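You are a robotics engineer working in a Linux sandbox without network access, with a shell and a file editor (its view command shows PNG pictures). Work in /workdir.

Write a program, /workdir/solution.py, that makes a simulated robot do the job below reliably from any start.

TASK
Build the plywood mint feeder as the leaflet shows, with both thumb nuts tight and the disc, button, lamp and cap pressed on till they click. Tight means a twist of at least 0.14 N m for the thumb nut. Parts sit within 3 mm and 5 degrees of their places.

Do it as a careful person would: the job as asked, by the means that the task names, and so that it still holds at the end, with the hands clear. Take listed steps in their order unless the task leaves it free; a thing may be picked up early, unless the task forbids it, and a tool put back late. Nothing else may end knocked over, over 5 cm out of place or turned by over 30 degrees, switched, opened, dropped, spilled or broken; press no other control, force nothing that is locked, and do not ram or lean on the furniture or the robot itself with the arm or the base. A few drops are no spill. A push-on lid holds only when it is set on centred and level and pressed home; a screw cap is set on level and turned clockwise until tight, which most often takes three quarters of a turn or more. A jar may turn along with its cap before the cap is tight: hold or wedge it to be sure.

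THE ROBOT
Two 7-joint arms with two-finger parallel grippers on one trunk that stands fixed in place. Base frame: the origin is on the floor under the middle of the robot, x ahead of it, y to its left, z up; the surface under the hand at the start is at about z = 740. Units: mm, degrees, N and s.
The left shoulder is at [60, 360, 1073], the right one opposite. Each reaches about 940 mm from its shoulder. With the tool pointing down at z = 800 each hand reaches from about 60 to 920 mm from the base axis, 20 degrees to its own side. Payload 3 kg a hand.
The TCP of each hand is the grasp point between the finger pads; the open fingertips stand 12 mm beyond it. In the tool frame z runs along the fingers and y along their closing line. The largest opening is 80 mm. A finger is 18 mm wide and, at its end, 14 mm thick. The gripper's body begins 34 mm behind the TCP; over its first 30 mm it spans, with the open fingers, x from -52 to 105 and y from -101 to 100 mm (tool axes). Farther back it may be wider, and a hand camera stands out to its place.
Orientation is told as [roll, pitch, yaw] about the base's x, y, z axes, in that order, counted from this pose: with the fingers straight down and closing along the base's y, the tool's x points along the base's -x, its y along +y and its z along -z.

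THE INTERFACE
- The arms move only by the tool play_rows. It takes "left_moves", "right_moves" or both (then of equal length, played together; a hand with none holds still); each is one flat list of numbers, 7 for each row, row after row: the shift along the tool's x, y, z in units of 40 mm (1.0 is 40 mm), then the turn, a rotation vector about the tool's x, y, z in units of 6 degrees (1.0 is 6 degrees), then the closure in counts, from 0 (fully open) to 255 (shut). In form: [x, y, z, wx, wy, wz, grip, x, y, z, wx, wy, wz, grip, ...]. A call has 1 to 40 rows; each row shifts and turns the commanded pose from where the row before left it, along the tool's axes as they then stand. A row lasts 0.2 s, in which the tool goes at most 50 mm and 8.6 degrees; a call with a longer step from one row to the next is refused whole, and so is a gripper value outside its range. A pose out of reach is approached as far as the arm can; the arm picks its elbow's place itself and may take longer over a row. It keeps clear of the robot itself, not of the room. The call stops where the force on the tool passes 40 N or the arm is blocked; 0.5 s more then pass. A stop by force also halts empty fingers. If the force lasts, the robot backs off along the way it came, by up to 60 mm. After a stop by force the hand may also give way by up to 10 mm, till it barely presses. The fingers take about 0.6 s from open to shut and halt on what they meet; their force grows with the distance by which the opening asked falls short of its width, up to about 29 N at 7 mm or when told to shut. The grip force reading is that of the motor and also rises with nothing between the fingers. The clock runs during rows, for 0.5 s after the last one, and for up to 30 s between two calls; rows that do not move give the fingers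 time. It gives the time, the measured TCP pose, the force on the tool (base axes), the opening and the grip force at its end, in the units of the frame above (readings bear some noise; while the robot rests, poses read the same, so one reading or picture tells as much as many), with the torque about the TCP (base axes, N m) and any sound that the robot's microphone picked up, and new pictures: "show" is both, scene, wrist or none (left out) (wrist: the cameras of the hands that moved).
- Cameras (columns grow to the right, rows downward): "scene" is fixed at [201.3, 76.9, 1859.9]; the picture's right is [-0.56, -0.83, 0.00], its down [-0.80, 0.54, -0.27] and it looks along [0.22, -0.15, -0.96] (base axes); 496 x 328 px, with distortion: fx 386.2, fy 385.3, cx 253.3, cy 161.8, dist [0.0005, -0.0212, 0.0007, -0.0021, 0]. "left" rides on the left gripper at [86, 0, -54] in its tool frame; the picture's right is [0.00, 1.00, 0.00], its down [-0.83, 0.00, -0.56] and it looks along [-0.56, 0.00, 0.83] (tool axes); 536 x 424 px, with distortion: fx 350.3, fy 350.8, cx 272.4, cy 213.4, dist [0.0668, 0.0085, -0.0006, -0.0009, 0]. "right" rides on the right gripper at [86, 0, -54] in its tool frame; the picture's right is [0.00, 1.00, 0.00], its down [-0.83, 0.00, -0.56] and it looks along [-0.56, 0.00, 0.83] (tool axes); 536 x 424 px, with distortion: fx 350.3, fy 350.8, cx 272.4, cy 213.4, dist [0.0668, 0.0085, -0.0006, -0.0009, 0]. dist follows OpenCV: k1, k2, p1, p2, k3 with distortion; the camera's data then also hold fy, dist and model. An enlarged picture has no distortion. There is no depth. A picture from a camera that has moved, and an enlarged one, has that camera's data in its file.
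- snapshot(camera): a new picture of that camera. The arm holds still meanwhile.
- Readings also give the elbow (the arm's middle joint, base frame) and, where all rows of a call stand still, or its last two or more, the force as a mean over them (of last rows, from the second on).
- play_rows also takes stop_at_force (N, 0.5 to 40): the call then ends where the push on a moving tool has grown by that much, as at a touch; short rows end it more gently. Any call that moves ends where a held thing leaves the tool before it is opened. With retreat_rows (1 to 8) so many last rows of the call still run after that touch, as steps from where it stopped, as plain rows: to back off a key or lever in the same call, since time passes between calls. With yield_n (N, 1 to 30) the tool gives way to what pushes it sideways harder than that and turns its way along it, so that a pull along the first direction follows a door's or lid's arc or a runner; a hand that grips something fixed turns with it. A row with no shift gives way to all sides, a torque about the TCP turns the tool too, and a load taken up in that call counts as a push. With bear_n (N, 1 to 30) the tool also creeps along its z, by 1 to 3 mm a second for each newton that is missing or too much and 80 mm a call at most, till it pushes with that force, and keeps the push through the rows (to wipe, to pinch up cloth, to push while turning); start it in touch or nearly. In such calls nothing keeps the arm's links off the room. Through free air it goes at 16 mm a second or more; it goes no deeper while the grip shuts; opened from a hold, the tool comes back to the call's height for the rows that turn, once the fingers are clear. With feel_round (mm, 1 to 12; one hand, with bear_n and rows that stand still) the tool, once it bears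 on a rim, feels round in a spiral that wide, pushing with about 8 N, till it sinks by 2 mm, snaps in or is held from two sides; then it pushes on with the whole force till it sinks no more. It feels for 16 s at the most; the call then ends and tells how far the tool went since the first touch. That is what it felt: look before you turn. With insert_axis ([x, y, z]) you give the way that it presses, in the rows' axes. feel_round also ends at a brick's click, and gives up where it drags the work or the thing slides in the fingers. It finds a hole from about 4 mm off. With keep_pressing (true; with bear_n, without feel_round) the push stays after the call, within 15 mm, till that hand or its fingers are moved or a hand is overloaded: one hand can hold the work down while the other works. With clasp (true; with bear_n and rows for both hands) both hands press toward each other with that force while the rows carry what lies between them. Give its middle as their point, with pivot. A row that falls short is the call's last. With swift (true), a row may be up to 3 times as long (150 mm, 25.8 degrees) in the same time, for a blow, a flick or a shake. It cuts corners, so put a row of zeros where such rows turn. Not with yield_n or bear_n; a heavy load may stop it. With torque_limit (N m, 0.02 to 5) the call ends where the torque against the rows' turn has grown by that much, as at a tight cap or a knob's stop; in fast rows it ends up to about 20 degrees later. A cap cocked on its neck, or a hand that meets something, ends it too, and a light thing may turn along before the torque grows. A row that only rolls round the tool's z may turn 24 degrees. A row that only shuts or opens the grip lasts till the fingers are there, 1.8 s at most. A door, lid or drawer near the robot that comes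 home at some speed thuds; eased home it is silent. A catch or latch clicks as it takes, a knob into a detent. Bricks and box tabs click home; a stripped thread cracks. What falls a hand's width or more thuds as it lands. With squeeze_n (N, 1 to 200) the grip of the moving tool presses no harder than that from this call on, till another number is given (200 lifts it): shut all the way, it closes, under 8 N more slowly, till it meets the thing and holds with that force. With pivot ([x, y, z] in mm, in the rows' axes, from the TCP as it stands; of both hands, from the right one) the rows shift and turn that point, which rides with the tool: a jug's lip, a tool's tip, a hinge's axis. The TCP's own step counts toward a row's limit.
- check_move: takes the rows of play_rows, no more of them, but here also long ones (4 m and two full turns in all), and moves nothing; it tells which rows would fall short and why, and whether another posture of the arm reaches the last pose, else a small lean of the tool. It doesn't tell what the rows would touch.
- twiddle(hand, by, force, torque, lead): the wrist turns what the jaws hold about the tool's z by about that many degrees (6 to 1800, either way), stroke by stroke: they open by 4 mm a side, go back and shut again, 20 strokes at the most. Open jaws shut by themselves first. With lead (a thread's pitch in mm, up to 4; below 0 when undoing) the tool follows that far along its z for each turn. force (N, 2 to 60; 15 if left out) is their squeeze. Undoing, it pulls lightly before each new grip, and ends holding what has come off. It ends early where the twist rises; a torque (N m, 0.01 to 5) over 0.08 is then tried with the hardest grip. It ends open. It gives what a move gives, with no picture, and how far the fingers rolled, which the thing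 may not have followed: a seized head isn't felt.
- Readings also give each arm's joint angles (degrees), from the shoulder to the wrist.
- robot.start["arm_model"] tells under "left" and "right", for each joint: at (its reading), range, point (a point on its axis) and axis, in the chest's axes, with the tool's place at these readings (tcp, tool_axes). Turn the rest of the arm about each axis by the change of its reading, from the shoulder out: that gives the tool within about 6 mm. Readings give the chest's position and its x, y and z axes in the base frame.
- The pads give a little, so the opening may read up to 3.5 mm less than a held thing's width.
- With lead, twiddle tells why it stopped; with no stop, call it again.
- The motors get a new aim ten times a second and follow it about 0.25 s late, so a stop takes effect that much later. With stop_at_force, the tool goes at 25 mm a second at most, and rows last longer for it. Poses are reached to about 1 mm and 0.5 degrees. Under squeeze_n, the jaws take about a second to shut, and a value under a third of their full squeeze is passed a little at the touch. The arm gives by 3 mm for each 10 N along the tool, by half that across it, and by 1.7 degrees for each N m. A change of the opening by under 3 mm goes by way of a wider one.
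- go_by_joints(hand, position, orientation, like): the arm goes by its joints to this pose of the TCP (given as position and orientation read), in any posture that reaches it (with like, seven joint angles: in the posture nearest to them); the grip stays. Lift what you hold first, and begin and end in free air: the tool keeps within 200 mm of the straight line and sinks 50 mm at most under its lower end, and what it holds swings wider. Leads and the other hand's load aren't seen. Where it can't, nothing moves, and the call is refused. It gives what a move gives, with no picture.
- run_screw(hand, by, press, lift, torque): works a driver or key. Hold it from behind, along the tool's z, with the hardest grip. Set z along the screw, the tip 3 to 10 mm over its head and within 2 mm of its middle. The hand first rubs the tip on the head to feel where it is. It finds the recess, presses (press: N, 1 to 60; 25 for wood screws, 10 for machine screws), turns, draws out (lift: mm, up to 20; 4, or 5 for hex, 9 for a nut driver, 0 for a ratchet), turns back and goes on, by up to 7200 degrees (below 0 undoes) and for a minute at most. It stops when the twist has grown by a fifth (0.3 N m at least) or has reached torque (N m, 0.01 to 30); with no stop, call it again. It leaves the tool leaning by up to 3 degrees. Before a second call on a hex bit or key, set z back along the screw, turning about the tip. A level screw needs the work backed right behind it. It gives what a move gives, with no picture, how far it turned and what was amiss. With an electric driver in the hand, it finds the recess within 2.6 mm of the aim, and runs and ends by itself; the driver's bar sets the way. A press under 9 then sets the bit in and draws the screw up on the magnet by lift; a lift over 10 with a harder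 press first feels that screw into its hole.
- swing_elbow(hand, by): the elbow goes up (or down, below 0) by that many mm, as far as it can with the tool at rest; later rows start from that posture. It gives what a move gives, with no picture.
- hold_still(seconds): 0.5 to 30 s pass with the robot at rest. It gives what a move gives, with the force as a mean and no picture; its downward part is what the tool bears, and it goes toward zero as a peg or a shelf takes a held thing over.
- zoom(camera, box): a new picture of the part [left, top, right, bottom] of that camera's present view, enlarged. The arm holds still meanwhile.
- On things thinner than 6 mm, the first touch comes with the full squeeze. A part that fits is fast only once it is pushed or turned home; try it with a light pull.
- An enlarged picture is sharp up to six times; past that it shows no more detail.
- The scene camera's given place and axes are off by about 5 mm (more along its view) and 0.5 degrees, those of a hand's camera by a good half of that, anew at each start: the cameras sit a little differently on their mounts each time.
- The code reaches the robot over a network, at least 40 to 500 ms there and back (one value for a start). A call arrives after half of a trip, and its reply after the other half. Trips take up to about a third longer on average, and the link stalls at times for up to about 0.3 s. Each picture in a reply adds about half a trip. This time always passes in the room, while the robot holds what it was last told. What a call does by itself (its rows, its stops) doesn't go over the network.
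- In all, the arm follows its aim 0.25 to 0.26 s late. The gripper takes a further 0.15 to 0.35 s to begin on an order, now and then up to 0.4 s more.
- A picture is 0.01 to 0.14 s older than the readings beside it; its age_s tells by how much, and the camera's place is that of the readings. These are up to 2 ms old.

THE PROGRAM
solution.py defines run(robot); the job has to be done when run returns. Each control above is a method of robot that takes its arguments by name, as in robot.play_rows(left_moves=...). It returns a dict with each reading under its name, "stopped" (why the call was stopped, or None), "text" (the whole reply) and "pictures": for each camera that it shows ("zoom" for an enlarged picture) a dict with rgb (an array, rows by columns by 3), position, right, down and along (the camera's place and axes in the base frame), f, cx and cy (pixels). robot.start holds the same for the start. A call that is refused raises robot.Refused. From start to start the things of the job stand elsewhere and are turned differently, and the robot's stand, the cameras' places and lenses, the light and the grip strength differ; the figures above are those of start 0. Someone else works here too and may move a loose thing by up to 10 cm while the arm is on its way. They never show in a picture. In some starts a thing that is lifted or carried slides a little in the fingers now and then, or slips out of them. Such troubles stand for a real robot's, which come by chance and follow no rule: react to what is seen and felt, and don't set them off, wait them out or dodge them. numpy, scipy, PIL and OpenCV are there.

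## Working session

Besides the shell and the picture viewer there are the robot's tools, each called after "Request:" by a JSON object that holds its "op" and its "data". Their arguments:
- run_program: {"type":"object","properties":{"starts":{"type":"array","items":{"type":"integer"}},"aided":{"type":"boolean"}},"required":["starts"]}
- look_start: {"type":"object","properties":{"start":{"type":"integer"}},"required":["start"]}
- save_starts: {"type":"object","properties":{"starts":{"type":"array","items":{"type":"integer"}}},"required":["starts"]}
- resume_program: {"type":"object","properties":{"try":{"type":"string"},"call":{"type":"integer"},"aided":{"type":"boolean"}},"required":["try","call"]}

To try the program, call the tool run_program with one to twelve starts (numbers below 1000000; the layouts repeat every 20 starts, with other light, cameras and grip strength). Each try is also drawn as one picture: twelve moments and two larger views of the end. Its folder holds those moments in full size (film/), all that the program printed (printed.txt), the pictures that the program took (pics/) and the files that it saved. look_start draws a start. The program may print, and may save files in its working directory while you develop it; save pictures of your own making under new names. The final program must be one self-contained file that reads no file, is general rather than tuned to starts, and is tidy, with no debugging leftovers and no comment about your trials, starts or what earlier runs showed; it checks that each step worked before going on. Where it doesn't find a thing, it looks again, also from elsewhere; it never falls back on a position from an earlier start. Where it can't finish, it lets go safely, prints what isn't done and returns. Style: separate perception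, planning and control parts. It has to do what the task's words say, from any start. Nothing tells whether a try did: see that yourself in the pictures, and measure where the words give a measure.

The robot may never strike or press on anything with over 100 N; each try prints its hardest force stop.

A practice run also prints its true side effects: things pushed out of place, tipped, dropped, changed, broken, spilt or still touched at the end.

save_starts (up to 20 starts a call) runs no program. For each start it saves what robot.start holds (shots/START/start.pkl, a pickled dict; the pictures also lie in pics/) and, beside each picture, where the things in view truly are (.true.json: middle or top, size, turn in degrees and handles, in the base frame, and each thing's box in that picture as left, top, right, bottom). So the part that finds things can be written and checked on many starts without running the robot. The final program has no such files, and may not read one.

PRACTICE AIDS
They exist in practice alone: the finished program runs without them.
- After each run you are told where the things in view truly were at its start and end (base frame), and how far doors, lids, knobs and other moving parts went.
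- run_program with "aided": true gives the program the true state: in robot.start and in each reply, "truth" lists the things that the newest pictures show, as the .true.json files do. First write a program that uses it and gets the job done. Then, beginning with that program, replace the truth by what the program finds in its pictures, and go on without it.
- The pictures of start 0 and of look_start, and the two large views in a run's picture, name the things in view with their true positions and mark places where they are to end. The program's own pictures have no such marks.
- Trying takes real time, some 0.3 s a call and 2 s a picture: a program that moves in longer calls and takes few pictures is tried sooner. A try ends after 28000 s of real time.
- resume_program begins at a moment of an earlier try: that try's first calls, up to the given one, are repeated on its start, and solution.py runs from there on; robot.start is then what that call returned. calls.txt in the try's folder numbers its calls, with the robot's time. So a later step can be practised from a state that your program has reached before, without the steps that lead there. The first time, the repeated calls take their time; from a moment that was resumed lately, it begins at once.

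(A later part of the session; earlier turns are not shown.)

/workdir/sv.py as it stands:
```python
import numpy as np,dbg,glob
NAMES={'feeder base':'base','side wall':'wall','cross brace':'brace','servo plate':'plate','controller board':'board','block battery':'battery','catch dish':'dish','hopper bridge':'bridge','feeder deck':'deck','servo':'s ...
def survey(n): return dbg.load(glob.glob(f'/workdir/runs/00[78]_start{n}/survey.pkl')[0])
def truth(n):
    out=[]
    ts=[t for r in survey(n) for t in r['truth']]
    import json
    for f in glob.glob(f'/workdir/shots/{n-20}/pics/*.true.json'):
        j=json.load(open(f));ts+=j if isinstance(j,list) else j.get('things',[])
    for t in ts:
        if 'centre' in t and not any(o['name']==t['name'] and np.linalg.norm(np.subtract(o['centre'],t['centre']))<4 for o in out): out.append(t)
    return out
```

```bash
cd /workdir && cat src/d_search.py; cat t11.py
```

```text
# ======================================================================================
# Perception: finding things by colour and shape
# ======================================================================================

def likeness(seen, expected, latitude=1.0):
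    """From 0 to 1, how well colours match those expected, with allowance for light and shade."""
    power = np.einsum("...i,...i", expected, expected)
    product = np.einsum("...i,...i", seen, expected)
    light = np.clip(product / power, 0.6, 1.4)
    off = np.einsum("...i,...i", seen, seen) - 2 * light * product + light ** 2 * power
    return 1 / (1 + (off / (2.5 * latitude) / (4 + 0.05 * light * np.sqrt(power)) ** 2) ** 2)


def balance(camera, views):
    """Sets a camera's gains so that the commonest colour, which is the table's, reads as in the models."""
    pixels = np.vstack([view.smooth[::6, ::6].reshape(-1, 3) for view in views]) + 0.1
    commonest = max(pixels[::len(pixels) // 60], key=lambda colour: likeness(pixels, colour).sum())
    typical = np.median(pixels[likeness(pixels, commonest) > 0.5], axis=0)
    camera.gain = np.float32(ALBEDO[MATERIAL["table"]] / typical)


class Table:
    """The height and the outline of the table, and the patches of it that were seen bare."""

    CELL = 5.0

    def __init__(self, views, height):
        self.height = height
        x, y = np.meshgrid(np.arange(0, 1200, self.CELL), np.arange(-1000, 1000, self.CELL), indexing="ij")
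        self.cells = np.stack([x, y, np.full(x.shape, height)], -1)
        bare = np.zeros(x.shape, bool)
        for view in views:
            pixels = view.project(self.cells)
            bare |= view.inside(pixels) & (likeness(view.colours(pixels), ALBEDO[MATERIAL["table"]]) > 0.7)
        _, labels = cv2.connectedComponents(cv2.erode(np.uint8(bare), np.ones((3, 3))))
        self.sides = ConvexHull(self.cells[labels == np.bincount(labels[labels > 0]).argmax()][:, :2]).equations
        self.space = cv2.distanceTransform(np.uint8(bare), cv2.DIST_L2, 5) * self.CELL

    def holds(self, points, margin=0.0):
        return (points[:, :2] @ self.sides[:, :2].T + self.sides[:, 2]).max(1) < -margin


class Evidence:
    """A view at half size, and how far the things known so far explain it."""

    def __init__(self, view, things, table):
        self.view = view
        self.size = (view.size + 1) // 2
        self.pixels = 2.0 * np.stack(np.meshgrid(*map(np.arange, self.size)), -1).reshape(-1, 2)
        everywhere = np.arange(len(self.pixels))
        self.depth, self.material, self.colour, owner = view.render(self.pixels, things)
        self.usable = (table.holds(self.meet(everywhere, table.height)) | (owner >= 0))
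        self.usable &= ~self.grown(self.material == MATERIAL["hand"], 7)
        self.excused = self.material == MATERIAL["paper"]
        for thing in things:
            self.excused |= self.outline(thing) & (owner < 0) & (thing.kind in STANDS)
        seen = (view.smooth[::2, ::2] * view.camera.gain).reshape(-1, 3)
        self.seen = seen / np.float32(np.median((seen.sum(1) / self.colour.sum(1))[self.usable]) if self.usable.any() else 1)
        self.known = np.zeros(len(self.pixels), np.float32)
        self.explain(everywhere)

    def grown(self, mask, by):
        return cv2.dilate(np.uint8(mask).reshape(self.size[::-1]), np.ones((by, by))).ravel() > 0

    def meet(self, index, height):
        """Where the rays of some pixels come down to a height."""
        rays, eye = self.view.rays(self.pixels[index]), self.view.T[:3, 3]
        return eye + rays * ((height - eye[2]) / np.minimum(rays[:, 2], -0.05))[:, None]

    def outline(self, thing):
        corners = np.int32(np.clip(self.view.project(thing.cloud) / 2 + 0.5, -9999, 9999))
        return cv2.fillConvexPoly(np.zeros(self.size[::-1], np.uint8), cv2.convexHull(corners), 1).ravel() > 0

    def explain(self, index):
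        """Rims, which blur, and print, and what shows through holes are not held against the models."""
        seen, colour = self.seen[index], self.colour[index]
        beside = np.take(self.colour, index + np.outer([1, -1], [1, self.size[0]]).reshape(4, 1), 0, mode="clip")
        doubtful = (abs(beside - colour).sum(2) > 60).any(0) | self.excused[index]
        latitude = np.where(self.material[index] == MATERIAL["table"], 0.3, 1)
        matches = [likeness(seen, shade * colour, latitude) for shade in (1, 0.75)]
        self.known[index] = np.max([*matches, 0.25 + 0.55 * doubtful], axis=0)

    def cover(self, thing):
        """The pixels that a thing would cover, with its depth, material and colour there."""
        index = np.flatnonzero(self.grown(self.outline(thing), 3))
        depth, material, colour, owner = self.view.render(self.pixels[index], [thing])
        nearer = (owner == 0) & (depth < self.depth[index]) & self.usable[index]
        return index[nearer], depth[nearer], material[nearer], colour[nearer]

    def gain(self, thing):
        """By how many pixels a thing would explain the view better, and how many it would cover."""
        index, _, _, colour = self.cover(thing)
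        return np.array([(likeness(self.seen[index], colour) - self.known[index]).sum(), len(index)])

    def add(self, thing):
        index, depth, material, colour = self.cover(thing)
        outline = self.outline(thing)
        self.excused |= outline & (thing.kind in STANDS)
        self.depth[index], self.material[index], self.colour[index] = depth, material, colour
        self.excused[index] = material == MATERIAL["paper"]
        self.explain(np.flatnonzero(self.grown(outline, 5)))


class Figure:
    """Coloured points that stand for a kind of thing as it rests in one way, with its lowest point at height 0."""

    def __init__(self, kind, rest):
        thing = Thing(kind, rest)
        cloud = thing.cloud
        self.kind = kind
        self.T = shifted(rest, -np.r_[(cloud.min(0) + cloud.max(0))[:2] / 2, cloud[:, 2].min()])
        self.radius = norm(np.ptp(cloud, axis=0)[:2]) / 2
        samples = []
        for solid in thing.solids:
            points, normals, side = solid.surface(max(np.sqrt(len(cloud)) / 6, 2.5))
            T = self.T @ solid.at
            material = np.where(side, MATERIAL[solid.side], MATERIAL[solid.face])
            samples.append(np.c_[apply(T, points), normals @ T[:3, :3].T, solid.areas(side), material])
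        samples = np.vstack(samples)
        outside = samples[:, :3] + 0.4 * samples[:, 3:6]
        hidden = np.any([solid.holds(apply(inv(self.T @ solid.at), outside)) for solid in thing.solids], axis=0)
        samples = np.float32(np.random.default_rng(0).permutation(samples[~hidden & (samples[:, 5] > -0.3)]))
        self.points, self.normals, self.areas = samples[:, :3], samples[:, 3:6], samples[:, 6]
        self.colours = np.float32(shaded(samples[:, 7].astype(int), self.normals[:, 2]))

    def score(self, places, evidence, count):
        """For each row of x, y, z and yaw, by about how many pixels the figure would explain the views better."""
        points, normals, areas, colours = (a[:count] for a in (self.points, self.normals, self.areas, self.colours))
        turns = np.float32(Rotation.from_euler("z", places[:, 3:], degrees=True).as_matrix())
        total = np.zeros(len(places))
        for e in evidence:
            view, T = e.view, np.float32(e.view.T)
            margin = -self.radius * view.focus[0] / norm(places[:, :3] - T[:3, 3], axis=1)
            rows = np.flatnonzero(view.inside(view.project(places[:, :3]), margin[:, None]))
            if not len(rows):
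                continue
            to_view = turns[rows].transpose(0, 2, 1) @ T[:3, :3]
            local = points @ to_view + np.float32(apply(inv(T), places[rows, :3]))[:, None]
            depth = np.maximum(local[..., 2], 20)
            u, v = (np.rint((local[..., k] / depth * view.focus[k] + view.centre[k]) / 2).astype(int) for k in (0, 1))
            inside = (u >= 0) & (u < e.size[0]) & (v >= 0) & (v < e.size[1])
            index = (v * e.size[0] + u) * inside
            size = np.maximum(-np.einsum("...i,...i", normals @ to_view, local), 0) * areas / depth ** 3
            size *= inside & e.usable[index] & (depth < e.depth[index] + 3)
            total[rows] += (size * (likeness(e.seen[index], colours) - e.known[index])).sum(1) * view.focus[0] ** 2 / 4
        return total * self.areas.sum() / areas.sum()

    def seeds(self, e, heights, chance):
        """Places that put a point of the figure on an unexplained pixel of its colour."""
        weight = self.areas * (0.3 + np.maximum(self.normals[:, 2], 0))
        index = np.flatnonzero((e.known < 0.5) & e.usable)
        index = chance.choice(index, min(20 * len(index), 20000))
        point = chance.choice(len(weight), len(index), p=weight / weight.sum())
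        match = likeness(e.seen[index], self.colours[point]) > 0.7
        index, offset = index[match], self.points[point[match]]
        z, yaw = chance.choice(heights, len(index)), chance.uniform(-180, 180, len(index))
        turned = (offset[:, 0] + 1j * offset[:, 1]) * np.exp(1j * np.radians(yaw))
        return np.c_[e.meet(index, z + offset[:, 2])[:, :2] - np.c_[turned.real, turned.imag], z, yaw]

    def search(self, evidence, heights, allowed):
        """The best few places of the figure among those allowed, as pairs of a score and a thing."""
        chance = np.random.default_rng(0)
        places = np.vstack([self.seeds(e, heights, chance) for e in evidence])
        places = chance.permutation(places[allowed(places)])[:2500]
        scores = self.score(places, evidence, 60) if len(places) else np.zeros(1)
        wander = np.array([3 + self.radius / 12, 3 + self.radius / 12, 0, 6 + 300 / self.radius])
        found = []
        while len(found) < 5 and scores.max() > (0.25 * max(score for score, _ in found) if found else 0):
            best = places[scores.argmax()]
            apart = norm(places[:, :3] - best[:3], axis=1) / (8 + self.radius / 4) + abs(wrap(places[:, 3] - best[3])) / 150
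            scores[apart < 1] = -np.inf
            for share in (1, 0.7, 0.45, 0.3, 0.15):
                tries = best + np.vstack([np.zeros(4), share * wander * chance.normal(size=(40, 4))])
                merit = self.score(tries, evidence, 250)
                best = tries[merit.argmax()]
            found.append((max(merit.max(), 0), Thing(self.kind, pose(*best) @ self.T)))
        return found


def same_pose(a, b):
    """Whether two poses of a thing are so alike that one edge fit serves for both."""
    turn = untwist(inv(a.T) @ b.T)[3:]
    if a.kind in ROUND:
        turn = np.degrees(a.T[:3, 2] - b.T[:3, 2])
    elif a.kind in TWO_FOLD:
        turn = min(turn, untwist(inv(a.T) @ b.T @ pose(yaw=180))[3:], key=norm)
    return norm(turn) < 25 and norm(a.T[:3, 3] - b.T[:3, 3]) < 4 + a.radius / 6


def odds(thing):
    return 1.0 if tilt_of(thing.T) < 20 else 0.8


def search(kind, evidence, world, table, near=None, reach=np.inf):
    """The likeliest poses of a thing of this kind that rests on the table, on its stand or on a known thing."""
    floors = table.height + np.array([0, STANDS.get(kind, 0)])
    tops = {round(thing.T[2, 3] + solid.high) for thing in world if tilt_of(thing.T) < 3
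            for solid in thing.solids if solid.at[2, 2] == 1} if kind not in FURNITURE else ()
    ground = cKDTree(np.vstack([np.zeros((1, 3))] + [thing.cloud for thing in world]))

    def allowed(places):
        borne = np.isin(places[:, 2], floors) | (ground.query(places[:, :3], distance_upper_bound=4)[0] < 4)
        close = True if near is None else norm(places[:, :2] - near[:2], axis=1) < reach
        return borne & close & table.holds(places)

    heights = np.r_[np.repeat(floors, 1 + len(tops) // 6), list(tops)]
    found = []
    for rest in rests(kind):
        own = []
        for score, thing in sorted(Figure(kind, rest).search(evidence, heights, allowed), key=lambda pair: -pair[0]):
            if not any(same_pose(thing, other) for _, other in own):
                own.append((score * odds(thing) * 0.9 ** len(own), thing))
        found += own
    return sorted(found, key=lambda pair: -pair[0])


def refine(thing, evidence, world, spread):
    """Fits a thing in the views that show most of it; returns its merit and how well it matches them."""
    views = sorted(evidence, key=lambda e: -(e.outline(thing) & e.usable).sum())[:3]
    quality = fit(thing, [e.view for e in views], world, spread)
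    gain, covered = sum(e.gain(thing) for e in evidence)
    return gain * (0.2 + quality) * odds(thing), min(quality, 2 * gain / (covered + 1))


def find(kind, evidence, world, table, near=None, reach=np.inf):
    """The best supported pose of a thing of this kind, and how well it matches the views."""
    found = search(kind, evidence, world, table, near, reach)
    results = []
    for thing in [thing for score, thing in found[:4] if score > 0.6 * found[0][0]]:
        loose = 1.5 + thing.radius / 50
        spread = (loose, loose, 8 if kind in STANDS else 0.5, 0, 0, 1.5 + 100 / thing.radius)
        results.append((*refine(thing, evidence, world, spread), thing))
    return max(results, key=lambda result: result[0])[:0:-1] if results else (None, 0.0)
import os;os.environ['OMP_NUM_THREADS']=os.environ['OPENBLAS_NUM_THREADS']='1'
from core import *
from sv import *
import sys,time,pickle,core
cv2.setNumThreads(1)
def views(n):
    S=survey(n);C={s:Camera(S[0],s) for s in SIGN}
    V=[View(r['pictures'][s],C[s],80) for r in S for s in SIGN]
    for c in C.values(): balance(c,[v for v in V if v.camera is c])
    if os.path.exists('cal.pkl'):
        for s in SIGN: C[s].error=dbg.load('cal.pkl')[n][s]
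    return V
ORDER=['leaflet','base','deck','holder','wall','wall','disc','bridge','plate','brace','brace','board','dish','cap','servo','tube','battery','nut','nut','button','lamp','spacer','spacer']
def short(t): return '%d/%d'%(tilt_of(t.T),t.T[2,3]-740+.5)
if __name__=='__main__':
  for n in map(int,sys.argv[1:]):
    V=views(n);t0=time.time();tab=Table(V,740.);E=[Evidence(v,[],tab) for v in V];W=[];T=truth(n);out=[]
    for k in ORDER:
        t1=time.time();t,s=find(k,E,W,tab)
        if not t: out.append(k+' NONE');continue
        new=[t];o=[w for w in W if w.kind==k]
        if o and k in('wall','brace'): new.append(Thing(k+' rack',pose(*(t.T+o[0].T)[:2,3]/2,740,yaw_of(t.T))))
        for q in new:
            W.append(q)
            for e in E: e.add(q)
        cen=(t.cloud.min(0)+t.cloud.max(0))/2
        tt=[(norm(np.array(o['centre'])-cen),o) for o in T if NAMES.get(o['name'])==k];d,o=min(tt,key=lambda a:a[0]) if tt else (-1,None)
        dy=0 if o is None or k in ROUND or tilt_of(t.T)>5 else wrap(yaw_of(t.T)-o['yaw'],180 if k in('wall','brace','plate','bridge') else 360)
        if len(sys.argv)==2: print('%-10s'%k,t.T[:3,3].round(0),short(t),'err %.0f %.0f'%(d,dy),'%.2f'%s,'%.1fs'%(time.time()-t1))
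        elif (d>5 and k!='nut') or abs(dy)>8 or s<.3 or tilt_of(t.T)>5 or (k in ROUND and t.T[2,3]>741): out.append('%s %s e%.0f y%.0f q%.2f'%(k,short(t),d,dy,s))
    print(n,'%.0fs'%(time.time()-t0),'; '.join(out),flush=True);pickle.dump([(t.kind,t.T) for t in W],open(f'v/w{n}.pkl','wb'))
    if len(sys.argv)==2: dbg.sheet([dbg.overlay(core,v,W) for v in V],4,'v/a.png')
```

```bash
cd /workdir && cat src/e_planning.py src/f_control.py
```

```text
# ======================================================================================
# Planning
# ======================================================================================

SIGN = {"left": 1, "right": -1}
HOVER = 60.0
TABLE_GAP = 1.0


def shoulder(side):
    return np.array([60.0, 360.0 * SIGN[side], 1073.0])


def heading(T, side):
    """The hand's turn about the vertical, counted so that it stays within the wrist's range, and its lean."""
    _, _, z, w = Rotation.from_matrix((T @ DOWN)[:3, :3]).as_quat()
    yaw = np.degrees(2 * np.arctan2(z, w))
    x, y, _ = T[:3, 3] - 207 * T[:3, 2] - shoulder(side)
    middle = np.degrees(np.arctan2(y, x)) - 45 * SIGN[side]
    return np.r_[middle + wrap(yaw - middle), untwist(pose(yaw=-yaw) @ T @ DOWN)[3:5]]


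def line(start, goal, side, step=45.0, turn=8.0):
    """Poses, one for each row, on the straight way between two poses, with a gentle start and end."""
    a, b = (np.r_[T[:3, 3], heading(T, side)] for T in (start, goal))
    n = max(norm((b - a)[:3]) / step, (abs(b[3] - a[3]) + norm((b - a)[4:])) / turn)
    shares = np.r_[0.4, np.ones(max(0, int(np.ceil(n - 0.8)))), 0.4] if n > 0.4 else np.ones(1)
    between = a + np.outer(np.cumsum(shares) / shares.sum(), b - a)
    return [pose(*v[:4]) @ twist([0, 0, 0, v[4], v[5], 0]) @ DOWN for v in between]


def posture(T, side):
    """Wrist and forearm of an arm with its elbow up, and its strain: 0 at ease, over 1 out of reach."""
    flange = T[:3, 3] - 207 * T[:3, 2] - shoulder(side)
    back = unit(-flange * [1, 1, 0])
    for _ in range(3):
        back = unit(back - (back @ T[:3, 2]) * T[:3, 2])
        wrist = flange + 88 * back
        span = np.clip(norm(wrist), 100, 718)
        out = unit(wrist)
        along = (span ** 2 + 326.6 ** 2 - 392.7 ** 2) / (2 * span)
        elbow = along * out + np.sqrt(max(326.6 ** 2 - along ** 2, 0)) * unit(UP - out[2] * out)
        straight = unit(wrist - elbow)
        ahead = unit(out * [1, 1, 0])
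        forearm = 0.978 * straight - 0.21 * unit(ahead - (ahead @ straight) * straight)
        back = -forearm
    back = unit(wrist - flange)
    bend = np.degrees(np.arccos(np.clip(forearm @ T[:3, 2], -1, 1))) * np.sign(0.05 - back @ ahead)
    roll = SIGN[side] * np.degrees(np.arctan2(back @ T[:3, 1], back @ T[:3, 0]))
    strain = max(0, (260 - norm(wrist)) / 42, (norm(wrist) - 660) / 45, (10 - bend) / 35, (bend - 140) / 25,
                 (abs(wrap(roll + 45)) - 125) / 27)
    return wrist + shoulder(side), forearm, strain


def hand_boxes(width):
    """Boxes (x, y and the front z in the tool's frame) that enclose the hand, each going back for ever."""
    w = width / 2
    fingers = [(-9, 9, w, w + 14, 12), (-10, 10, w, w + 20, -4), (-11, 11, w, w + 26, -14)]
    body = [(-21, 21, -101, 101, -34), (-52, 0, -18, 18, -43), (70, 106, -14, 14, -46), (0, 106, -14, 14, -70),
            (-46, 46, -46, 46, -90), (-88, 88, -88, 88, -115)]
    return np.array(fingers + [(a, b, -d, -c, z) for a, b, c, d, z in fingers] + body, np.float32)


def clearance(tool, boxes, points, far=30.0):
    """The least distance between the boxes on a tool and the points, as far as it matters."""
    local = np.float32(apply(inv(tool), points))
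    least = far
    for x0, x1, y0, y1, z in boxes:
        p = local[local[:, 2] < z + least]
        if len(p):
            dx = np.maximum(np.maximum(x0 - p[:, 0], p[:, 0] - x1), 0)
            dy = np.maximum(np.maximum(y0 - p[:, 1], p[:, 1] - y1), 0)
            least = min(least, np.sqrt((dx ** 2 + dy ** 2 + np.maximum(p[:, 2] - z, 0) ** 2).min()))
        if least == 0:
            break
    return least


def lowest(tool, boxes):
    x, y, z = tool[2, :3]
    return tool[2, 3] + ((boxes[:, :2] * x).min(1) + (boxes[:, 2:4] * y).min(1) + boxes[:, 4] * z).min()


class Surroundings:
    """What the hand must not touch: the table and some things on it."""

    def __init__(self, things, table):
        self.table = table
        self.points = np.vstack([np.zeros((0, 3))] + [thing.cloud for thing in things])
        self.points = self.points[self.points[:, 2] > table + 1]

    def near(self, point):
        """Only what a hand that works at this point could meet."""
        part = Surroundings([], self.table)
        radius = norm(self.points[:, :2] - point[:2], axis=1)
        height = self.points[:, 2] - self.table
        part.points = self.points[radius < np.minimum(140 + 1.5 * height, 330)]
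        return part

    def room(self, tool, width):
        """The clearance of the hand, or 0 where it is too near the table."""
        boxes = hand_boxes(width)
        if min(lowest(tool, boxes[:6]) - TABLE_GAP, lowest(tool, boxes[6:]) - 4) < self.table:
            return 0.0
        return clearance(tool, boxes, self.points, 8.0)

    def reach_cost(self, tool, side):
        """The price of an arm's way down to a pose; endless if it cannot, or if its forearm would touch."""
        wrist, forearm, strain = posture(tool, side)
        strain = max(strain, *(posture(tool @ pose(z=-back), side)[2] for back in (HOVER, 2 * HOVER)))
        to = self.points[self.points[:, 2] > wrist[2] - 70] - wrist
        apart = norm(to - np.clip(to @ forearm, -300, 0)[:, None] * forearm, axis=1)
        if strain > 1 or (apart < 70).any():
            return np.inf
        return 2 * strain + max(0, -SIGN[side] * tool[1, 3] - 100) / 100


class Grip:
    """A way to hold a part: the tool's pose in the part's frame, and the width between the pads."""

    def __init__(self, T, width, cost):
        self.T, self.width, self.cost = T, width, cost


ANY_WAY = range(0, 360, 15)
# For each part: the middle of the grip, the headings of the closing line, the width and a price.
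HOLDS = {
    "dish": [((0, 0, 13), ANY_WAY, 51.8, 0)],
    "battery": [((0, 1.5, 11.5), [0], 26, 0)],
    "board": [((-1, 0, 1.5), [0], 70, 0), ((0, 0, 4), [90], 46, 1), ((-28, 0, 9.5), [0], 15.8, 2),
              ((-28, 0, 7), [90], 11.8, 2)],
    "wall": [((0, 0, 63), [0], 6, 0), ((0, -32, 78), [0], 6, 1), ((0, 32, 78), [0], 6, 1)],
    "brace": [((x, 0, 22), [90], 6, abs(x) / 30) for x in (-25, 0, 25)],
    "plate": [*[((x, 0, 4), [90], 42.2, abs(x) / 30) for x in (-25, 0, 25)],
              *[((x, 0, 4), [0], 41.5, 2) for x in (-41.25, 41.25)]],
    "servo": [((0, 0, 34.5), [90], 19.6, 0), ((0, 0, 28), [0], 54, 3)],
    "deck": [((x, y, 30), [np.degrees(np.arctan2(y, x)) + turn], 4.7, abs(turn) / 20)
             for x, y in STUDS for turn in (-20, 0, 20)],
    "button": [((0, 0, 28), ANY_WAY, 16.2, 0)],
    "lamp": [((0, 0, 26), ANY_WAY, 16.2, 0)],
    "disc": [((0, 0, 13), ANY_WAY, 21.9, 0)],
    "spacer": [((0, 0, 18), ANY_WAY, 12.9, 0)],
    "bridge": [*[((0, y, 4), [0], 40.1, abs(y) / 30) for y in (-25, 0, 25)],
               *[((0, y, 4), [90], 58, 1.5) for y in (-40, 40)]],
    "nut": [((0, 0, 9), ANY_WAY, 19.6, 0)],
    "tube": [((0, 0, 68), ANY_WAY, 27.9, 0)],
    "cap": [((0, 0, 7), ANY_WAY, 33.9, 0)],
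}


def grips(kind, tilts):
    """The grips on a part that lean by these angles and leave the fingers clear of it."""
    shape = Thing(kind, np.eye(4)).shape
    found = []
    for middle, headings, width, price in HOLDS[kind]:
        for turn, tilt, depth in itertools.product({(h + d) % 360 for h in headings for d in (90, 270)},
                                                   tilts, (3, 6, 8.5)):
            T = pose(*middle, turn, tilt) @ DOWN @ pose(z=-depth)
            if clearance(T, hand_boxes(width + 1), shape, 1.0) > 0.2:
                found.append(Grip(T, width, price + abs(tilt) / 8 + (depth - 3) / 10))
    return sorted(found, key=lambda grip: grip.cost)


class Transfer:
    """A plan: one hand takes a part by a grip, with its fingers so wide open, and brings it to a goal."""

    def __init__(self, side, grip, gap, goal, cost):
        self.side, self.grip, self.gap, self.goal, self.cost = side, grip, gap, goal, cost


def room_cost(room):
    return 4 / room if room >= 1 else np.inf


def takings(thing, candidates, around):
    """The ways to take a part where it is, as transfers without a goal."""
    near = around.near(thing.T[:3, 3])
    for grip in candidates:
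        tool = thing.T @ grip.T
        if abs(tool[2, 1]) > 0.13 or tool[2, 2] > -0.4:
            continue
        reach = {side: near.reach_cost(tool, side) for side in SIGN}
        if min(reach.values()) == np.inf:
            continue
        cost, gap = min((room_cost(near.room(tool, gap)) + 4 / (gap - grip.width), gap)
                        for gap in {min(grip.width + extra, 80) for extra in (5, 12)})
        for side in SIGN:
            if cost + reach[side] < np.inf:
                yield Transfer(side, grip, gap, None, grip.cost + cost + reach[side])


def transfers(thing, goals, candidates, around):
    """The ways to bring a part to one of the goals, the best first."""
    near = around.near(goals[0][:3, 3])
    found, known = [], {}
    for taking, goal in itertools.product(takings(thing, candidates, around), goals):
        tool = goal @ taking.grip.T
        key = taking.side, taking.grip.width, *np.round(tool[:3].ravel(), 1)
        if key not in known:
            known[key] = near.reach_cost(tool, taking.side) + room_cost(near.room(tool, taking.grip.width + 5))
        if known[key] < np.inf:
            found.append(Transfer(taking.side, taking.grip, taking.gap, goal, taking.cost + known[key]))
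    return sorted(found, key=lambda transfer: transfer.cost)


# ======================================================================================
# Control
# ======================================================================================

class Hand:
    """One arm with its gripper and its camera."""

    def __init__(self, robot, side, readings):
        self.robot, self.side, self.readings = robot, side, readings
        self.camera = Camera(readings, side)
        self.closure = 0
        self.bias = np.zeros(3)

    def reading(self, name):
        return np.array(self.readings[f"{self.side}_{name}"])

    @property
    def tool(self):
        return shifted(tool_pose(self.readings, self.side), self.bias)

    @property
    def width(self):
        return float(self.reading("width"))

    def rows(self, path):
        steps = [untwist(inv(a) @ b) for a, b in zip([self.tool] + path, path)]
        return [[*map(float, v / [40, 40, 40, 6, 6, 6]), self.closure] for v in steps]

    def send(self, rows, **options):
        for first in range(0, len(rows), 40):
            moves = [number for row in rows[first:first + 40] for number in row]
            reply = self.robot.play_rows(**{self.side + "_moves": moves}, **options)
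            self.readings.update(reply)
            if reply["stopped"]:
                break
        return reply

    def route(self, goals, step=45.0):
        goals = [self.tool, *goals]
        return [T for a, b in zip(goals, goals[1:]) for T in line(a, b, self.side, step)]

    def move(self, *goals, step=45.0, **options):
        return self.send(self.rows(self.route(goals, step)), **options)

    def wait(self, rows=2, **options):
        return self.send([[0.0] * 6 + [self.closure]] * rows, **options)

    def settle(self, goal, point=(0, 0, 0), within=0.25, turned=0.2, tries=6):
        """Corrects the pose till a point of the tool is sideways where the goal wants it."""
        for _ in range(tries):
            off = apply(self.tool, point) - apply(goal, point)
            if norm(off[:2]) < within and abs(off[2]) < 1.5 and norm(untwist(inv(goal) @ self.tool)[3:]) < turned:
                return True
            self.move(goal)
        return False

    def open(self, width):
        self.closure = int(np.clip(round(255 * (1 - width / 80)), 0, 255))
        return self.wait(1)

    def shut(self, **options):
        self.closure = 255
        return self.wait(1, **options)

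    def view(self, picture):
        view = View(picture, self.camera, self.width)
        self.bias += 0.3 * (view.tool[:3, 3] - self.tool[:3, 3])
        return view

    def look(self, points=None):
        """A picture, enlarged to the part of the view that holds these points."""
        lens = self.camera.lens
        size = np.array(lens["rgb"].shape[1::-1], float)
        if points is not None:
            local = apply(inv(self.tool @ self.camera.mount @ twist(self.camera.error)), points)
            pixels = np.clip(local[:, :2] / np.maximum(local[:, 2:], 1) * lens["f"] + [lens["cx"], lens["cy"]], 0, size)
            half = size / 2 * max(((np.ptp(pixels, axis=0) + 24) / size).max(), 1 / 5)
            if half[0] < 0.45 * size[0]:
                centre = np.clip((pixels.min(0) + pixels.max(0)) / 2, half, size - 1 - half)
                corners = [float(v) for v in (*(centre - half), *(centre + half))]
                return self.view(self.robot.zoom(camera=self.side, box=corners)["pictures"]["zoom"])
        return self.view(self.robot.snapshot(camera=self.side)["pictures"][self.side])
```

```bash
cd /workdir && cat exp0.py e3.py e4.py sv.py dbg.py t9.py t16.py mk.py
```

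```text
# ---- development harness for start 0 ----
import sys,os,json,time,pickle,types;sys.path.insert(0,'/workdir')
import dbg
S=types.SimpleNamespace(**globals())
class Spy:
    def __init__(s,r,n=0): s.r=r;s.n=n;s.start=r.start;s.Refused=r.Refused;s.loud=False
    def __getattr__(s,k):
        f=getattr(s.r,k)
        def g(**a):
            s.n+=1;r=f(**a)
            t=r.get('text','');x=[l for l in t.split('\n') if l and not l.startswith(('clock','left_','right_','chest','stops so far','left joints','right joints','stopped in row'))]
            ex={q:v for q,v in r.items() if not q.startswith(('clock','left','right','chest','text','pictures','stop','truth'))}
            if (x or ex) and k not in('zoom','snapshot','check_move'): print('   [%d %s]'%(s.n,k),' | '.join(x)[:400],ex)
            if r.get('stopped') and 'as much as was asked' not in r['stopped']: print('   STOP',r['stopped'][:200])
            return r
        return g
INIT={'base':(480.1,-39.2,740,-93.68),'deck':(385.5,-290.2,762,-90),'bridge':(332.4,-40,756,0),'servo':(455.4,-451.6,740,-150.6),'button':(632.5,-433.8,740,0),'tube':(628.3,-367,740,0),'nut':(591.3,-467.7,740,0),'nut2':(376,-410,740,0),'spacer':(649.6,-254.5,740,0),'spacer2':(289,-85,740,0),'cap':(638,-92,740,0),'lamp':(281.6,-176,740,0),'dish':(624.4,-5.5,740,0),'disc':(625.4,156.7,740,-115.7),'board':(488.8,149.6,750,-101.1),'battery':(523.3,308.1,740,94),'plate':(460,305,756,-90),'brace':(338,305,743,-90),'brace2':(382,305,743,-90),'wall':(370,175,743,-90),'wall2':(370,125,743,-90),'wall rack':(370,150,740,-90),'brace rack':(360,305,740,-90),'holder':(533,-265,740,0),'leaflet':(694,-134,740,-2.9)}
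class X:
    def __init__(s,robot,ck=None):
        st=dbg.load('/workdir/shots/0/start.pkl');s.rd=dict(st);s.robot=Spy(robot)
        s.H={k:Hand(s.robot,k,s.rd) for k in SIGN};s.rd.update(robot.start)
        L,R=s.H['left'].camera,s.H['right'].camera
        R.offset=np.array([1,-.4,-.5]);L.offset=np.array([-.2,.1,.3]);L.error=np.array([-1.87,2.41,4.07,-0.03,0.13,-0.41]);R.error=np.array([0.28,0.95,9.41,-0.19,0.07,-0.15])
        s.W={n:Thing(n.strip('2'),pose(*v)) for n,v in INIT.items()};s.on={};s.k=0;s.G=None
        if ck:
            d=dbg.load(ck);s.robot.n=d['n'];s.on=d['on'];s.G=d.get('G')
            for n,T in d['W'].items(): s.W[n].T=T
            for k in SIGN: s.H[k].closure=d['c'][k]
    def ck(s,name):
        s.H['left'].wait(1)
        pickle.dump(dict(n=s.robot.n,on=s.on,G=s.G,W={n:t.T for n,t in s.W.items()},c={k:h.closure for k,h in s.H.items()}),open(f'ck_{name}.pkl','wb'));print('CK',name,s.robot.n)
    def others(s,*t): return [o for o in s.W.values() if o not in t]
    def save(s,v,things,tag):
        s.k+=1;cv2.imwrite(f'o{s.k:02d}_{tag}.png',dbg.overlay(S,v,things,s.others(*things)))
        pickle.dump((dict(rgb=v.raw.astype(np.uint8),focus=v.focus,centre=v.centre,told=v.told,width=v.width,side='left' if v.camera is s.H['left'].camera else 'right'),{n:t.T for n,t in s.W.items()}),open(f'o{s.k:02d}_{tag}.pkl','wb'))
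    def setbase(s,T):
        s.W['base'].T=T
        for n,P in s.on.items(): s.W[n].T=T@P
    def high(s,T,z=990): T=T.copy();T[2,3]=max(T[2,3],z);return T
    def travel(s,h,T,z=990): 
        r=h.move(s.high(h.tool,z),s.high(T,z),T);e=untwist(inv(T)@h.tool)
        if norm(e[:3])>3 or norm(e[3:])>2: print('  travel off',e,r['stopped'])
    def park(s,h): 
        if abs(h.tool[1,3])<430: s.travel(h,pose(420,450*SIGN[h.side],1050)@DOWN)
    def pick(s,side,n,g,gap,hover=65,lift=60,**o):
        h=s.H[side];t=s.W[n];s.park(s.H['left' if side=='right' else 'right'])
        h.closure=0;s.travel(h,shifted(t.T@g,hover*UP))
        v=h.look(t.cloud);T0=t.T;q=fit(t,[v],s.others(t),[3,3,.01,.01,.01,0 if t.kind in('button','tube','nut','spacer','cap','lamp','dish') else 2]);s.save(v,[t],n+'_see')
        print(n,'seen',untwist(inv(T0)@t.T),'q%.2f'%q)
        G=t.T@g;h.open(gap);h.move(shifted(G,12*UP),step=25);h.move(G,stop_at_force=8);h.settle(G,within=.4,turned=.4,tries=3)
        h.shut(**o);print('  shut w',h.width,'F',h.reading('contact_force'),'M',h.reading('moment'),'gf',h.reading('gripper_force'),'off',untwist(inv(G)@h.tool))
        s.G=inv(g);h.move(shifted(G,12*UP),step=8);h.move(shifted(G,lift*UP),step=25);h.wait(3)
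        print('  lifted w',h.width,'F',h.reading('contact_force'),'M',h.reading('moment'))
    def inhand(s,h,n,v,spread=(1,.3,1,.5,1.5,.5)):
        t=s.W[n];t.T=v.tool@s.G;q=fit(t,[v],s.others(t),spread,v.tool);G=inv(v.tool)@t.T
        print('  in hand',untwist(G@inv(s.G)),'q%.2f'%q);s.G=G
    def hover(s,side,n,P,hover=55,spread=(1,.3,1,.5,1.5,.5),ref='base',z=990):
        h=s.H[side];t=s.W[n];b=s.W['base'];r=s.W[ref]
        s.travel(h,shifted(b.T@P@inv(s.G),hover*UP),z);t.T=h.tool@s.G
        v=h.look(t.cloud);s.inhand(h,n,v,spread);s.save(v,[t],n+'_hand')
        v=h.look();T0=r.T;q=fit(r,[v],s.others(r),[1.5,1.5,.3,.01,.01,1]);print('  '+ref,untwist(inv(T0)@r.T),'q%.2f'%q);s.setbase(r.T@inv(T0)@(T0 if r is b else b.T));s.save(v,[r],n+'_ref')
    def state(s,h,goal,tag):
        e=untwist(inv(goal)@h.tool);print('  ',tag,'above %.2f'%(h.tool[2,3]-goal[2,3]),'side',e[:2],'rot',e[3:],'F',h.reading('contact_force'),'M',h.reading('moment'),'w',h.width)
    def insert(s,side,n,P,depth,press=8,feel=True):
        h=s.H[side];goal=s.W['base'].T@P@inv(s.G);A=shifted(goal,(depth+3)*UP);pt=apply(s.G,(0,0,0))
        h.move(A,step=20);n0=s.robot.n;ok=h.settle(A,pt,tries=3);s.state(h,goal,'settled %s %d'%(ok,s.robot.n-n0))
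        h.move(shifted(goal,-1.5*UP),step=2,stop_at_force=5);s.state(h,goal,'down')
        if feel and h.tool[2,3]-goal[2,3]>depth-2: r=h.wait(5,bear_n=press,feel_round=3);s.state(h,goal,'felt')
        else: h.wait(6,bear_n=press);s.state(h,goal,'pressed')
        return goal
    def leave(s,side,n,P,gap,hover=60):
        h=s.H[side];t=s.W[n];h.open(gap);h.move(shifted(h.tool,15*UP),step=10);h.move(shifted(h.tool,(hover-15)*UP))
        s.on[n]=P;s.setbase(s.W['base'].T);v=h.look(t.cloud);T0=t.T
        q=fit(t,[v],s.others(t),[1,1,1,1,1,0 if t.kind in('button','tube','nut','spacer','cap','lamp','dish') else 1]);print('  placed',n,untwist(inv(T0)@t.T),'q%.2f'%q);s.save(v,[t],n+'_done');t.T=T0
def g(x=0,y=0,z=0,yaw=0,pitch=0): return pose(x,y,z,yaw,pitch)@DOWN

ROUND=('button','tube','nut','spacer','cap','lamp','dish')
def plan0(W,n,P):
    t=W[n];b=W['base'].T@P
    ys=[b@pose(yaw=a) for a in(range(0,360,30) if t.kind in ROUND else (0,180) if t.kind in('wall','brace','plate','bridge') else (0,))]
    ar=Surroundings([o for o in W.values() if o is not t],740)
    for tilts in([0],[-30,-15,15,30]):
        T=transfers(t,ys,grips(t.kind,tilts),ar)
        if T: return T
    return []
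PL=dict(dish=pose(-10,-36,7),battery=pose(-78,0,7),board=pose(0,34,17),wall2=pose(50,0,3.5),wall=pose(-50,0,3.5),brace2=pose(0,54,61.5),brace=pose(0,-54,61.5),plate=pose(0,0,73.5),servo=pose(0,0,52.5),deck=pose(0,0,91.5),button=pose(73,-22,79.5),lamp=pose(73,22,79.5),disc=pose(-10,0,98),spacer=pose(26,57,97.5),spacer2=pose(26,-57,97.5),bridge=pose(26,0,122.5),nut=pose(26,57,128.5),nut2=pose(26,-57,128.5),tube=pose(26,0,104),cap=pose(26,0,180))
DEPTH=dict(dish=5,battery=5,board=5,wall=9,brace=30,plate=18,servo=27,deck=6,button=18,lamp=18,disc=8,spacer=39,bridge=14,nut=8,tube=25,cap=10)
def park(s,h):
    if abs(h.tool[1,3])<600: s.travel(h,pose(340,640*SIGN[h.side],1050)@DOWN,1050)
X.park=park
def down(x,h,n,P,press):
    goal=x.W['base'].T@P@inv(x.G);depth=DEPTH[x.W[n].kind];A=shifted(goal,(depth+3)*UP);pt=apply(x.G,(0,0,0))
    h.move(A,step=20);n0=x.robot.n;ok=h.settle(A,pt,within=.4,turned=.4,tries=4);x.state(h,goal,'settled %s %d'%(ok,x.robot.n-n0))
    h.move(shifted(goal,-3*UP),step=2,stop_at_force=4);x.state(h,goal,'down')
    for f in press:
        h.move(shifted(h.tool,-(3+f*.35)*UP),step=1,stop_at_force=f);x.state(h,goal,'press %d'%f)
    return goal
def step(x,n,press=(10,),ref='base',z=1000,goal=None):
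    t=x.W[n];P=PL[n];T=plan0(x.W,n,P)
    p=T[0];h=x.H[p.side];P=inv(x.W['base'].T)@p.goal;print('==',n,p.side,p.grip.T[:3,3],'gap',p.gap)
    x.pick(p.side,n,p.grip.T,p.gap,hover=100 if n=='deck' else 65)
    sp=(1,1,1,2,2,2) if n=='deck' else (1,.3,1,.5,1.5,0 if t.kind in ROUND else 2 if n=='disc' else .5)
    x.hover(p.side,n,P,spread=sp,ref=ref,z=z);x.ck(n+'_h')
    down(x,h,n,P,press)
    if t.kind=='nut':
        for k in range(3):
            r=x.robot.twiddle(hand=p.side,by=720,lead=0.8,torque=0.2);x.rd.update(r);print(r['text'][-500:]);x.state(h,x.W['base'].T@P@inv(x.G),'twiddled')
    x.leave(p.side,n,P,p.grip.width+6,100 if n=='deck' else 60);x.ck(n)
def run(robot):
    x=X(robot);h=x.H['right']
    t=x.W['cap'];p=[p for p in transfers(t,[pose(560,-560,740,a) for a in range(0,360,30)],grips('cap',[0]),Surroundings(x.others(t),740)) if p.side=='right'][0];x.pick('right','cap',p.grip.T,p.gap);T=p.goal;x.travel(h,shifted(T@inv(x.G),20*UP),900);h.move(shifted(T@inv(x.G),-2*UP),step=3,stop_at_force=4);h.open(46);x.W['cap'].T=T
    for n in PL:
        late=list(PL).index(n)>list(PL).index('deck')
        step(x,n,(10,20) if n in('wall','brace','deck','button','lamp','disc','cap') else (8,),'deck' if late else 'base',1060 if late else 1000)
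def spin(x,h,goal,n):
    turn=lambda a:[0,0,0,0,0,a/6]
    for k in range(14):
        allow=x.rd.get(h.side+" joints allow a turn about the tool's z of")
        j7=h.reading('joint angles')[6]
        if k==0: yaw0=heading(h.tool,h.side)[0];print('allow',allow,'j7',j7,'yaw',yaw0)
        z=h.tool[2,3]
        if k==0:
            fwd=int(min(allow[0]-15,240)//24)
            r=h.send([[0,0,.025,0,0,0,255]]+[turn(24)+[255]]*fwd,torque_limit=.08)
            top=h.tool.copy();top[2,3]=z;N=10
        else:
            h.closure=int(255*(1-27/80));end=top.copy();end[2,3]=max(goal[2,3],top[2,3]-.53*k)
            rows=[[0]*6+[h.closure]]+h.rows([end])+[turn(-24)+[h.closure]]*N+[[0]*6+[255],[0,0,.025,0,0,0,255]]
            h.send(rows);h.closure=255
            r=h.send([turn(24)+[255]]*N,torque_limit=.08)
        x.state(h,goal@pose(yaw=yaw_of(inv(goal)@h.tool)),'stroke %d t=%.0f j7 %.0f'%(k,x.rd['clock'],h.reading('joint angles')[6]))
        if r['stopped']: print(r['stopped']);break
    print([float(h.wait(1)[h.side+'_moment'][2]) for _ in range(4)])
    for lim in(.1,.1,.1):
        a=h.reading('joint angles')[6];r=h.send([turn(1)+[255]]*30,torque_limit=lim);print('slow',h.reading('joint angles')[6]-a,r['stopped'],[float(h.wait(1)[h.side+'_moment'][2]) for _ in range(4)])
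        if abs(h.reading('moment')[2])>.17: break
def run(robot):
    x=X(robot,'/workdir/runs/016_start0/ck_bridge.pkl')
    for n in('nut','nut2','tube','cap'):
        t=x.W[n];P=PL[n];p=plan0(x.W,n,P)[0];h=x.H[p.side];P=inv(x.W['base'].T)@p.goal;print('==',n,p.side,p.grip.T[:3,3],'gap',p.gap)
        x.pick(p.side,n,p.grip.T,p.gap)
        x.hover(p.side,n,P,spread=(1,.3,1,.5,1.5,0),ref='deck',z=1060);x.ck(n+'_h')
        goal=down(x,h,n,P,())
        if n=='nut': spin(x,h,goal,n)
        if n=='nut2':
            for k in range(3):
                r=x.robot.twiddle(hand=p.side,by=1800 if k==0 else 720,lead=0.8,torque=0.2);x.rd.update(r);x.state(h,goal,'twiddled')
                if r['fingers rolled']<700: break
        if n=='tube' and h.tool[2,3]-goal[2,3]>10:
            h.wait(2,bear_n=8,feel_round=2.5);x.state(h,goal,'felt')
            h.move(shifted(h.tool,-(h.tool[2,3]-goal[2,3]+3)*UP),step=2,stop_at_force=4);x.state(h,goal,'down')
        if n=='cap':
            for f in(8,14,20): h.move(shifted(h.tool,-(2+f*.35)*UP),step=1,stop_at_force=f);x.state(h,goal,'press %d'%f)
        x.leave(p.side,n,P,p.grip.width+8);x.ck(n)
import numpy as np,dbg,glob
NAMES={'feeder base':'base','side wall':'wall','cross brace':'brace','servo plate':'plate','controller board':'board','block battery':'battery','catch dish':'dish','hopper bridge':'bridge','feeder deck':'deck','servo':'servo','spacer':'spacer','hopper tube':'tube','start button':'button','pilot lamp':'lamp','thumb nut':'nut','pocket disc':'disc','hopper cap':'cap','leaflet':'leaflet'}
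def survey(n): return dbg.load(glob.glob(f'/workdir/runs/00[78]_start{n}/survey.pkl')[0])
def truth(n):
    out=[]
    ts=[t for r in survey(n) for t in r['truth']]
    import json
    for f in glob.glob(f'/workdir/shots/{n-20}/pics/*.true.json'):
        j=json.load(open(f));ts+=j if isinstance(j,list) else j.get('things',[])
    for t in ts:
        if 'centre' in t and not any(o['name']==t['name'] and np.linalg.norm(np.subtract(o['centre'],t['centre']))<4 for o in out): out.append(t)
    return out
import numpy as np,cv2,pickle
np.set_printoptions(precision=2,suppress=True,linewidth=200)
def overlay(S,view,things,others=(),k=1,gain=1.3,crop=None):
    im=np.clip(view.raw*view.camera.gain*gain,0,255).astype(np.uint8)[:,:,::-1].copy()
    im=cv2.resize(im,None,fx=k,fy=k,interpolation=cv2.INTER_CUBIC);al=[]
    for t in things:
        e=S.Edges(view,t,[o for o in [*things,*others] if o is not t],1.)
        if not len(e.points): continue
        seen,ok=e.nearest(np.zeros(len(e.points)),np.maximum(.3*e.scale,1.5));al.append(e.pixels)
        for p,o in zip(e.pixels,ok): cv2.circle(im,tuple(int(v) for v in np.rint(((p+.5)*k-.5)*16)),8,(0,255,0) if o else (0,0,255),-1,16,4)
    if crop and al:
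        a=np.vstack(al)*k;x0,y0=np.maximum(a.min(0)-crop,0).astype(int);x1,y1=(a.max(0)+crop).astype(int);im=im[y0:y1,x0:x1]
    return im
def sheet(ims,cols,name):
    rows=[]
    for i in range(0,len(ims),cols):
        h=max(m.shape[0] for m in ims[i:i+cols]);rows.append(np.hstack([np.pad(m,((0,h-m.shape[0]+3),(0,3),(0,0))) for m in ims[i:i+cols]]))
    w=max(r.shape[1] for r in rows);cv2.imwrite(name,np.vstack([np.pad(r,((0,0),(0,w-r.shape[1]),(0,0))) for r in rows]))
def load(f): return pickle.load(open(f,'rb'))
from solution import *
W={n:Thing(n.strip('2'),pose(*v)) for n,v in INIT.items()}
W["cap"].T=pose(560,-560,740)
for n,P in PL.items():
    t0=time.time();T=plan0(W,n,P)
    if T: p=T[0];print(n,len(T),p.side,'gap %.0f cost %.1f'%(p.gap,p.cost),p.grip.T[:3,3],heading(W[n].T@p.grip.T,p.side),heading(p.goal@p.grip.T,p.side),'%.1fs'%(time.time()-t0))
    else: print(n,'none')
    W[n].T=W['base'].T@P
from t11 import *
ims=[]
def crop(V,p,lab):
    best=sorted([v for v in V if v.inside(v.project(p),-5)],key=lambda v:norm(v.project(p)-v.centre))[:2]
    for v in best:
        u=v.project(p);im=cv2.getRectSubPix(np.clip(v.raw*v.camera.gain*1.6,0,255).astype(np.uint8),(90,90),tuple(map(float,u)))[:,:,::-1];im=cv2.resize(im,(240,240));cv2.putText(im,lab,(2,14),0,.45,(0,255,255),1);ims.append(im)
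    for _ in range(2-len(best)): ims.append(np.zeros((240,240,3),np.uint8))
for a in sys.argv[1:]:
    n,k=a.split(':');n=int(n);V=views(n);W=[Thing(a,T) for a,T in dbg.load(f'v/w{n}.pkl') if a==k];T=[np.array(o['centre']) for o in truth(n) if NAMES.get(o['name'])==k]
    for t in W:
        c=t.cloud.mean(0)
        if not T or min(norm(c-p) for p in T)>12: crop(V,c,'%d %s found %d %d'%(n,k,*c[:2]))
    for p in T:
        if not W or min(norm(t.cloud.mean(0)-p) for t in W)>12: crop(V,p,'%d true %d %d'%(n,*p[:2]))
dbg.sheet(ims,8,'v/a.png')
#!/usr/bin/env python3
import glob,sys
parts=sorted(glob.glob('/workdir/src/[a-y]_*.py'))
txt=''.join(open(p).read() for p in parts)
open('/workdir/core.py','w').write(txt)
for e in sys.argv[1:]: txt+='\n\n'+open(e).read()
open('/workdir/solution.py','w').write(txt)
```

View /workdir/start0/pics/000_scene.png

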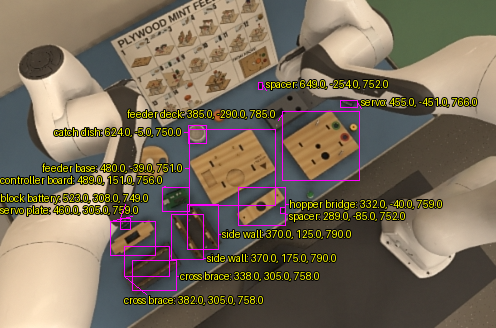

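```bash
cd /workdir && python3 mk.py && python3 t11.py 26 && cat e1.py | head -40
```

```text
leaflet    [688.  61. 741.] 0/1 err -1 0 0.98 1.6s
base       [462. -38. 740.] 0/0 err 0 0 0.86 2.4s
deck       [ 385. -290.  762.] 0/22 err 1 -180 0.46 2.1s
holder     [ 535. -265.  740.] 0/0 err -1 0 0.78 2.4s
wall       [370. 175. 741.] 0/1 err 2 -0 0.78 1.8s
wall       [370. 125. 743.] 0/3 err 1 -0 0.74 2.3s
disc       [597. 161. 739.] 0/0 err -1 0 0.72 2.2s
bridge     [333. -40. 757.] 0/17 err 1 -0 0.91 0.5s
plate      [460. 305. 756.] 0/16 err 1 -0 0.83 0.8s
brace      [382. 304. 743.] 0/3 err 1 -0 0.86 1.1s
brace      [338. 305. 743.] 0/3 err 1 -0 0.95 0.8s
board      [495. 144. 749.] 0/9 err 2 0 0.76 1.1s
dish       [611.  51. 740.] 0/0 err 1 0 0.92 1.7s
cap        [ 458. -269.  740.] 0/0 err -1 0 0.58 1.0s
servo      [ 712. -233.  740.] 0/0 err 1 1 0.84 0.9s
tube       [535. 277. 739.] 0/0 err 0 0 0.72 1.6s
battery    [659. 314. 739.] 0/0 err 1 1 0.83 0.9s
nut        [ 486. -208.  740.] 0/0 err -1 0 0.64 1.1s
nut        [ 484. -463.  740.] 0/0 err -1 0 0.69 0.6s
button     [ 613. -168.  740.] 0/0 err 1 0 0.64 1.3s
lamp       [ 592. -346.  748.] 84/8 err -1 0 0.82 0.7s
spacer     [ 649. -294.  740.] 0/0 err 1 0 0.84 1.4s
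spacer     [ 354. -281.  762.] 0/22 err 174 0 0.19 0.8s
26 33s 
def run(robot):
    x=X(robot,'/workdir/runs/010_start0/ck_servo.pkl');x.W['nut2'].T=pose(376,-410,740)
    x.on.pop('brace');x.W['brace'].T=pose(338,305,743,-90);x.setbase(pose(473,-38,740,-94))
    def rest(side,n,P,depth,gap,press=8,**k):
        x.hover(side,n,P,**k);x.insert(side,n,P,depth,press);x.leave(side,n,P,gap);x.ck(n)
    x.park(x.H['right']);h=x.H['right'];x.travel(h,pose(473,-60,930,0)@DOWN);b=x.W['base'];v=h.look();print(fit(b,[v],x.others(b),[2,2,.01,.01,.01,1]),b.T[:3,3],yaw_of(b.T));x.setbase(b.T)
    x.pick('right','brace',g(0,0,24,yaw=180),18);rest('right','brace',pose(0,-54,61,180),30,16,20)
    R=(1,.3,1,.5,1.5,0)
    x.pick('right','deck',g(26,57,30,yaw=-24.5+180),20,hover=100);P=pose(0,0,91)
    x.hover('right','deck',P,spread=(1,1,1,2,2,2));x.ck('deckhover');x.insert('right','deck',P,6,12);x.leave('right','deck',P,16,100);x.ck('deck')
    x.pick('right','button',g(z=34),30);rest('right','button',pose(73,-22,79,93),18,26,20,spread=R,ref='deck')
    x.pick('right','lamp',g(z=34),30);rest('right','lamp',pose(73,22,79,93),18,26,20,spread=R,ref='deck')
    x.pick('left','disc',g(z=18.5,yaw=90),36);rest('left','disc',pose(-10,0,97.5),8,32,20,ref='deck',spread=(1,.3,1,.5,1.5,2))
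```

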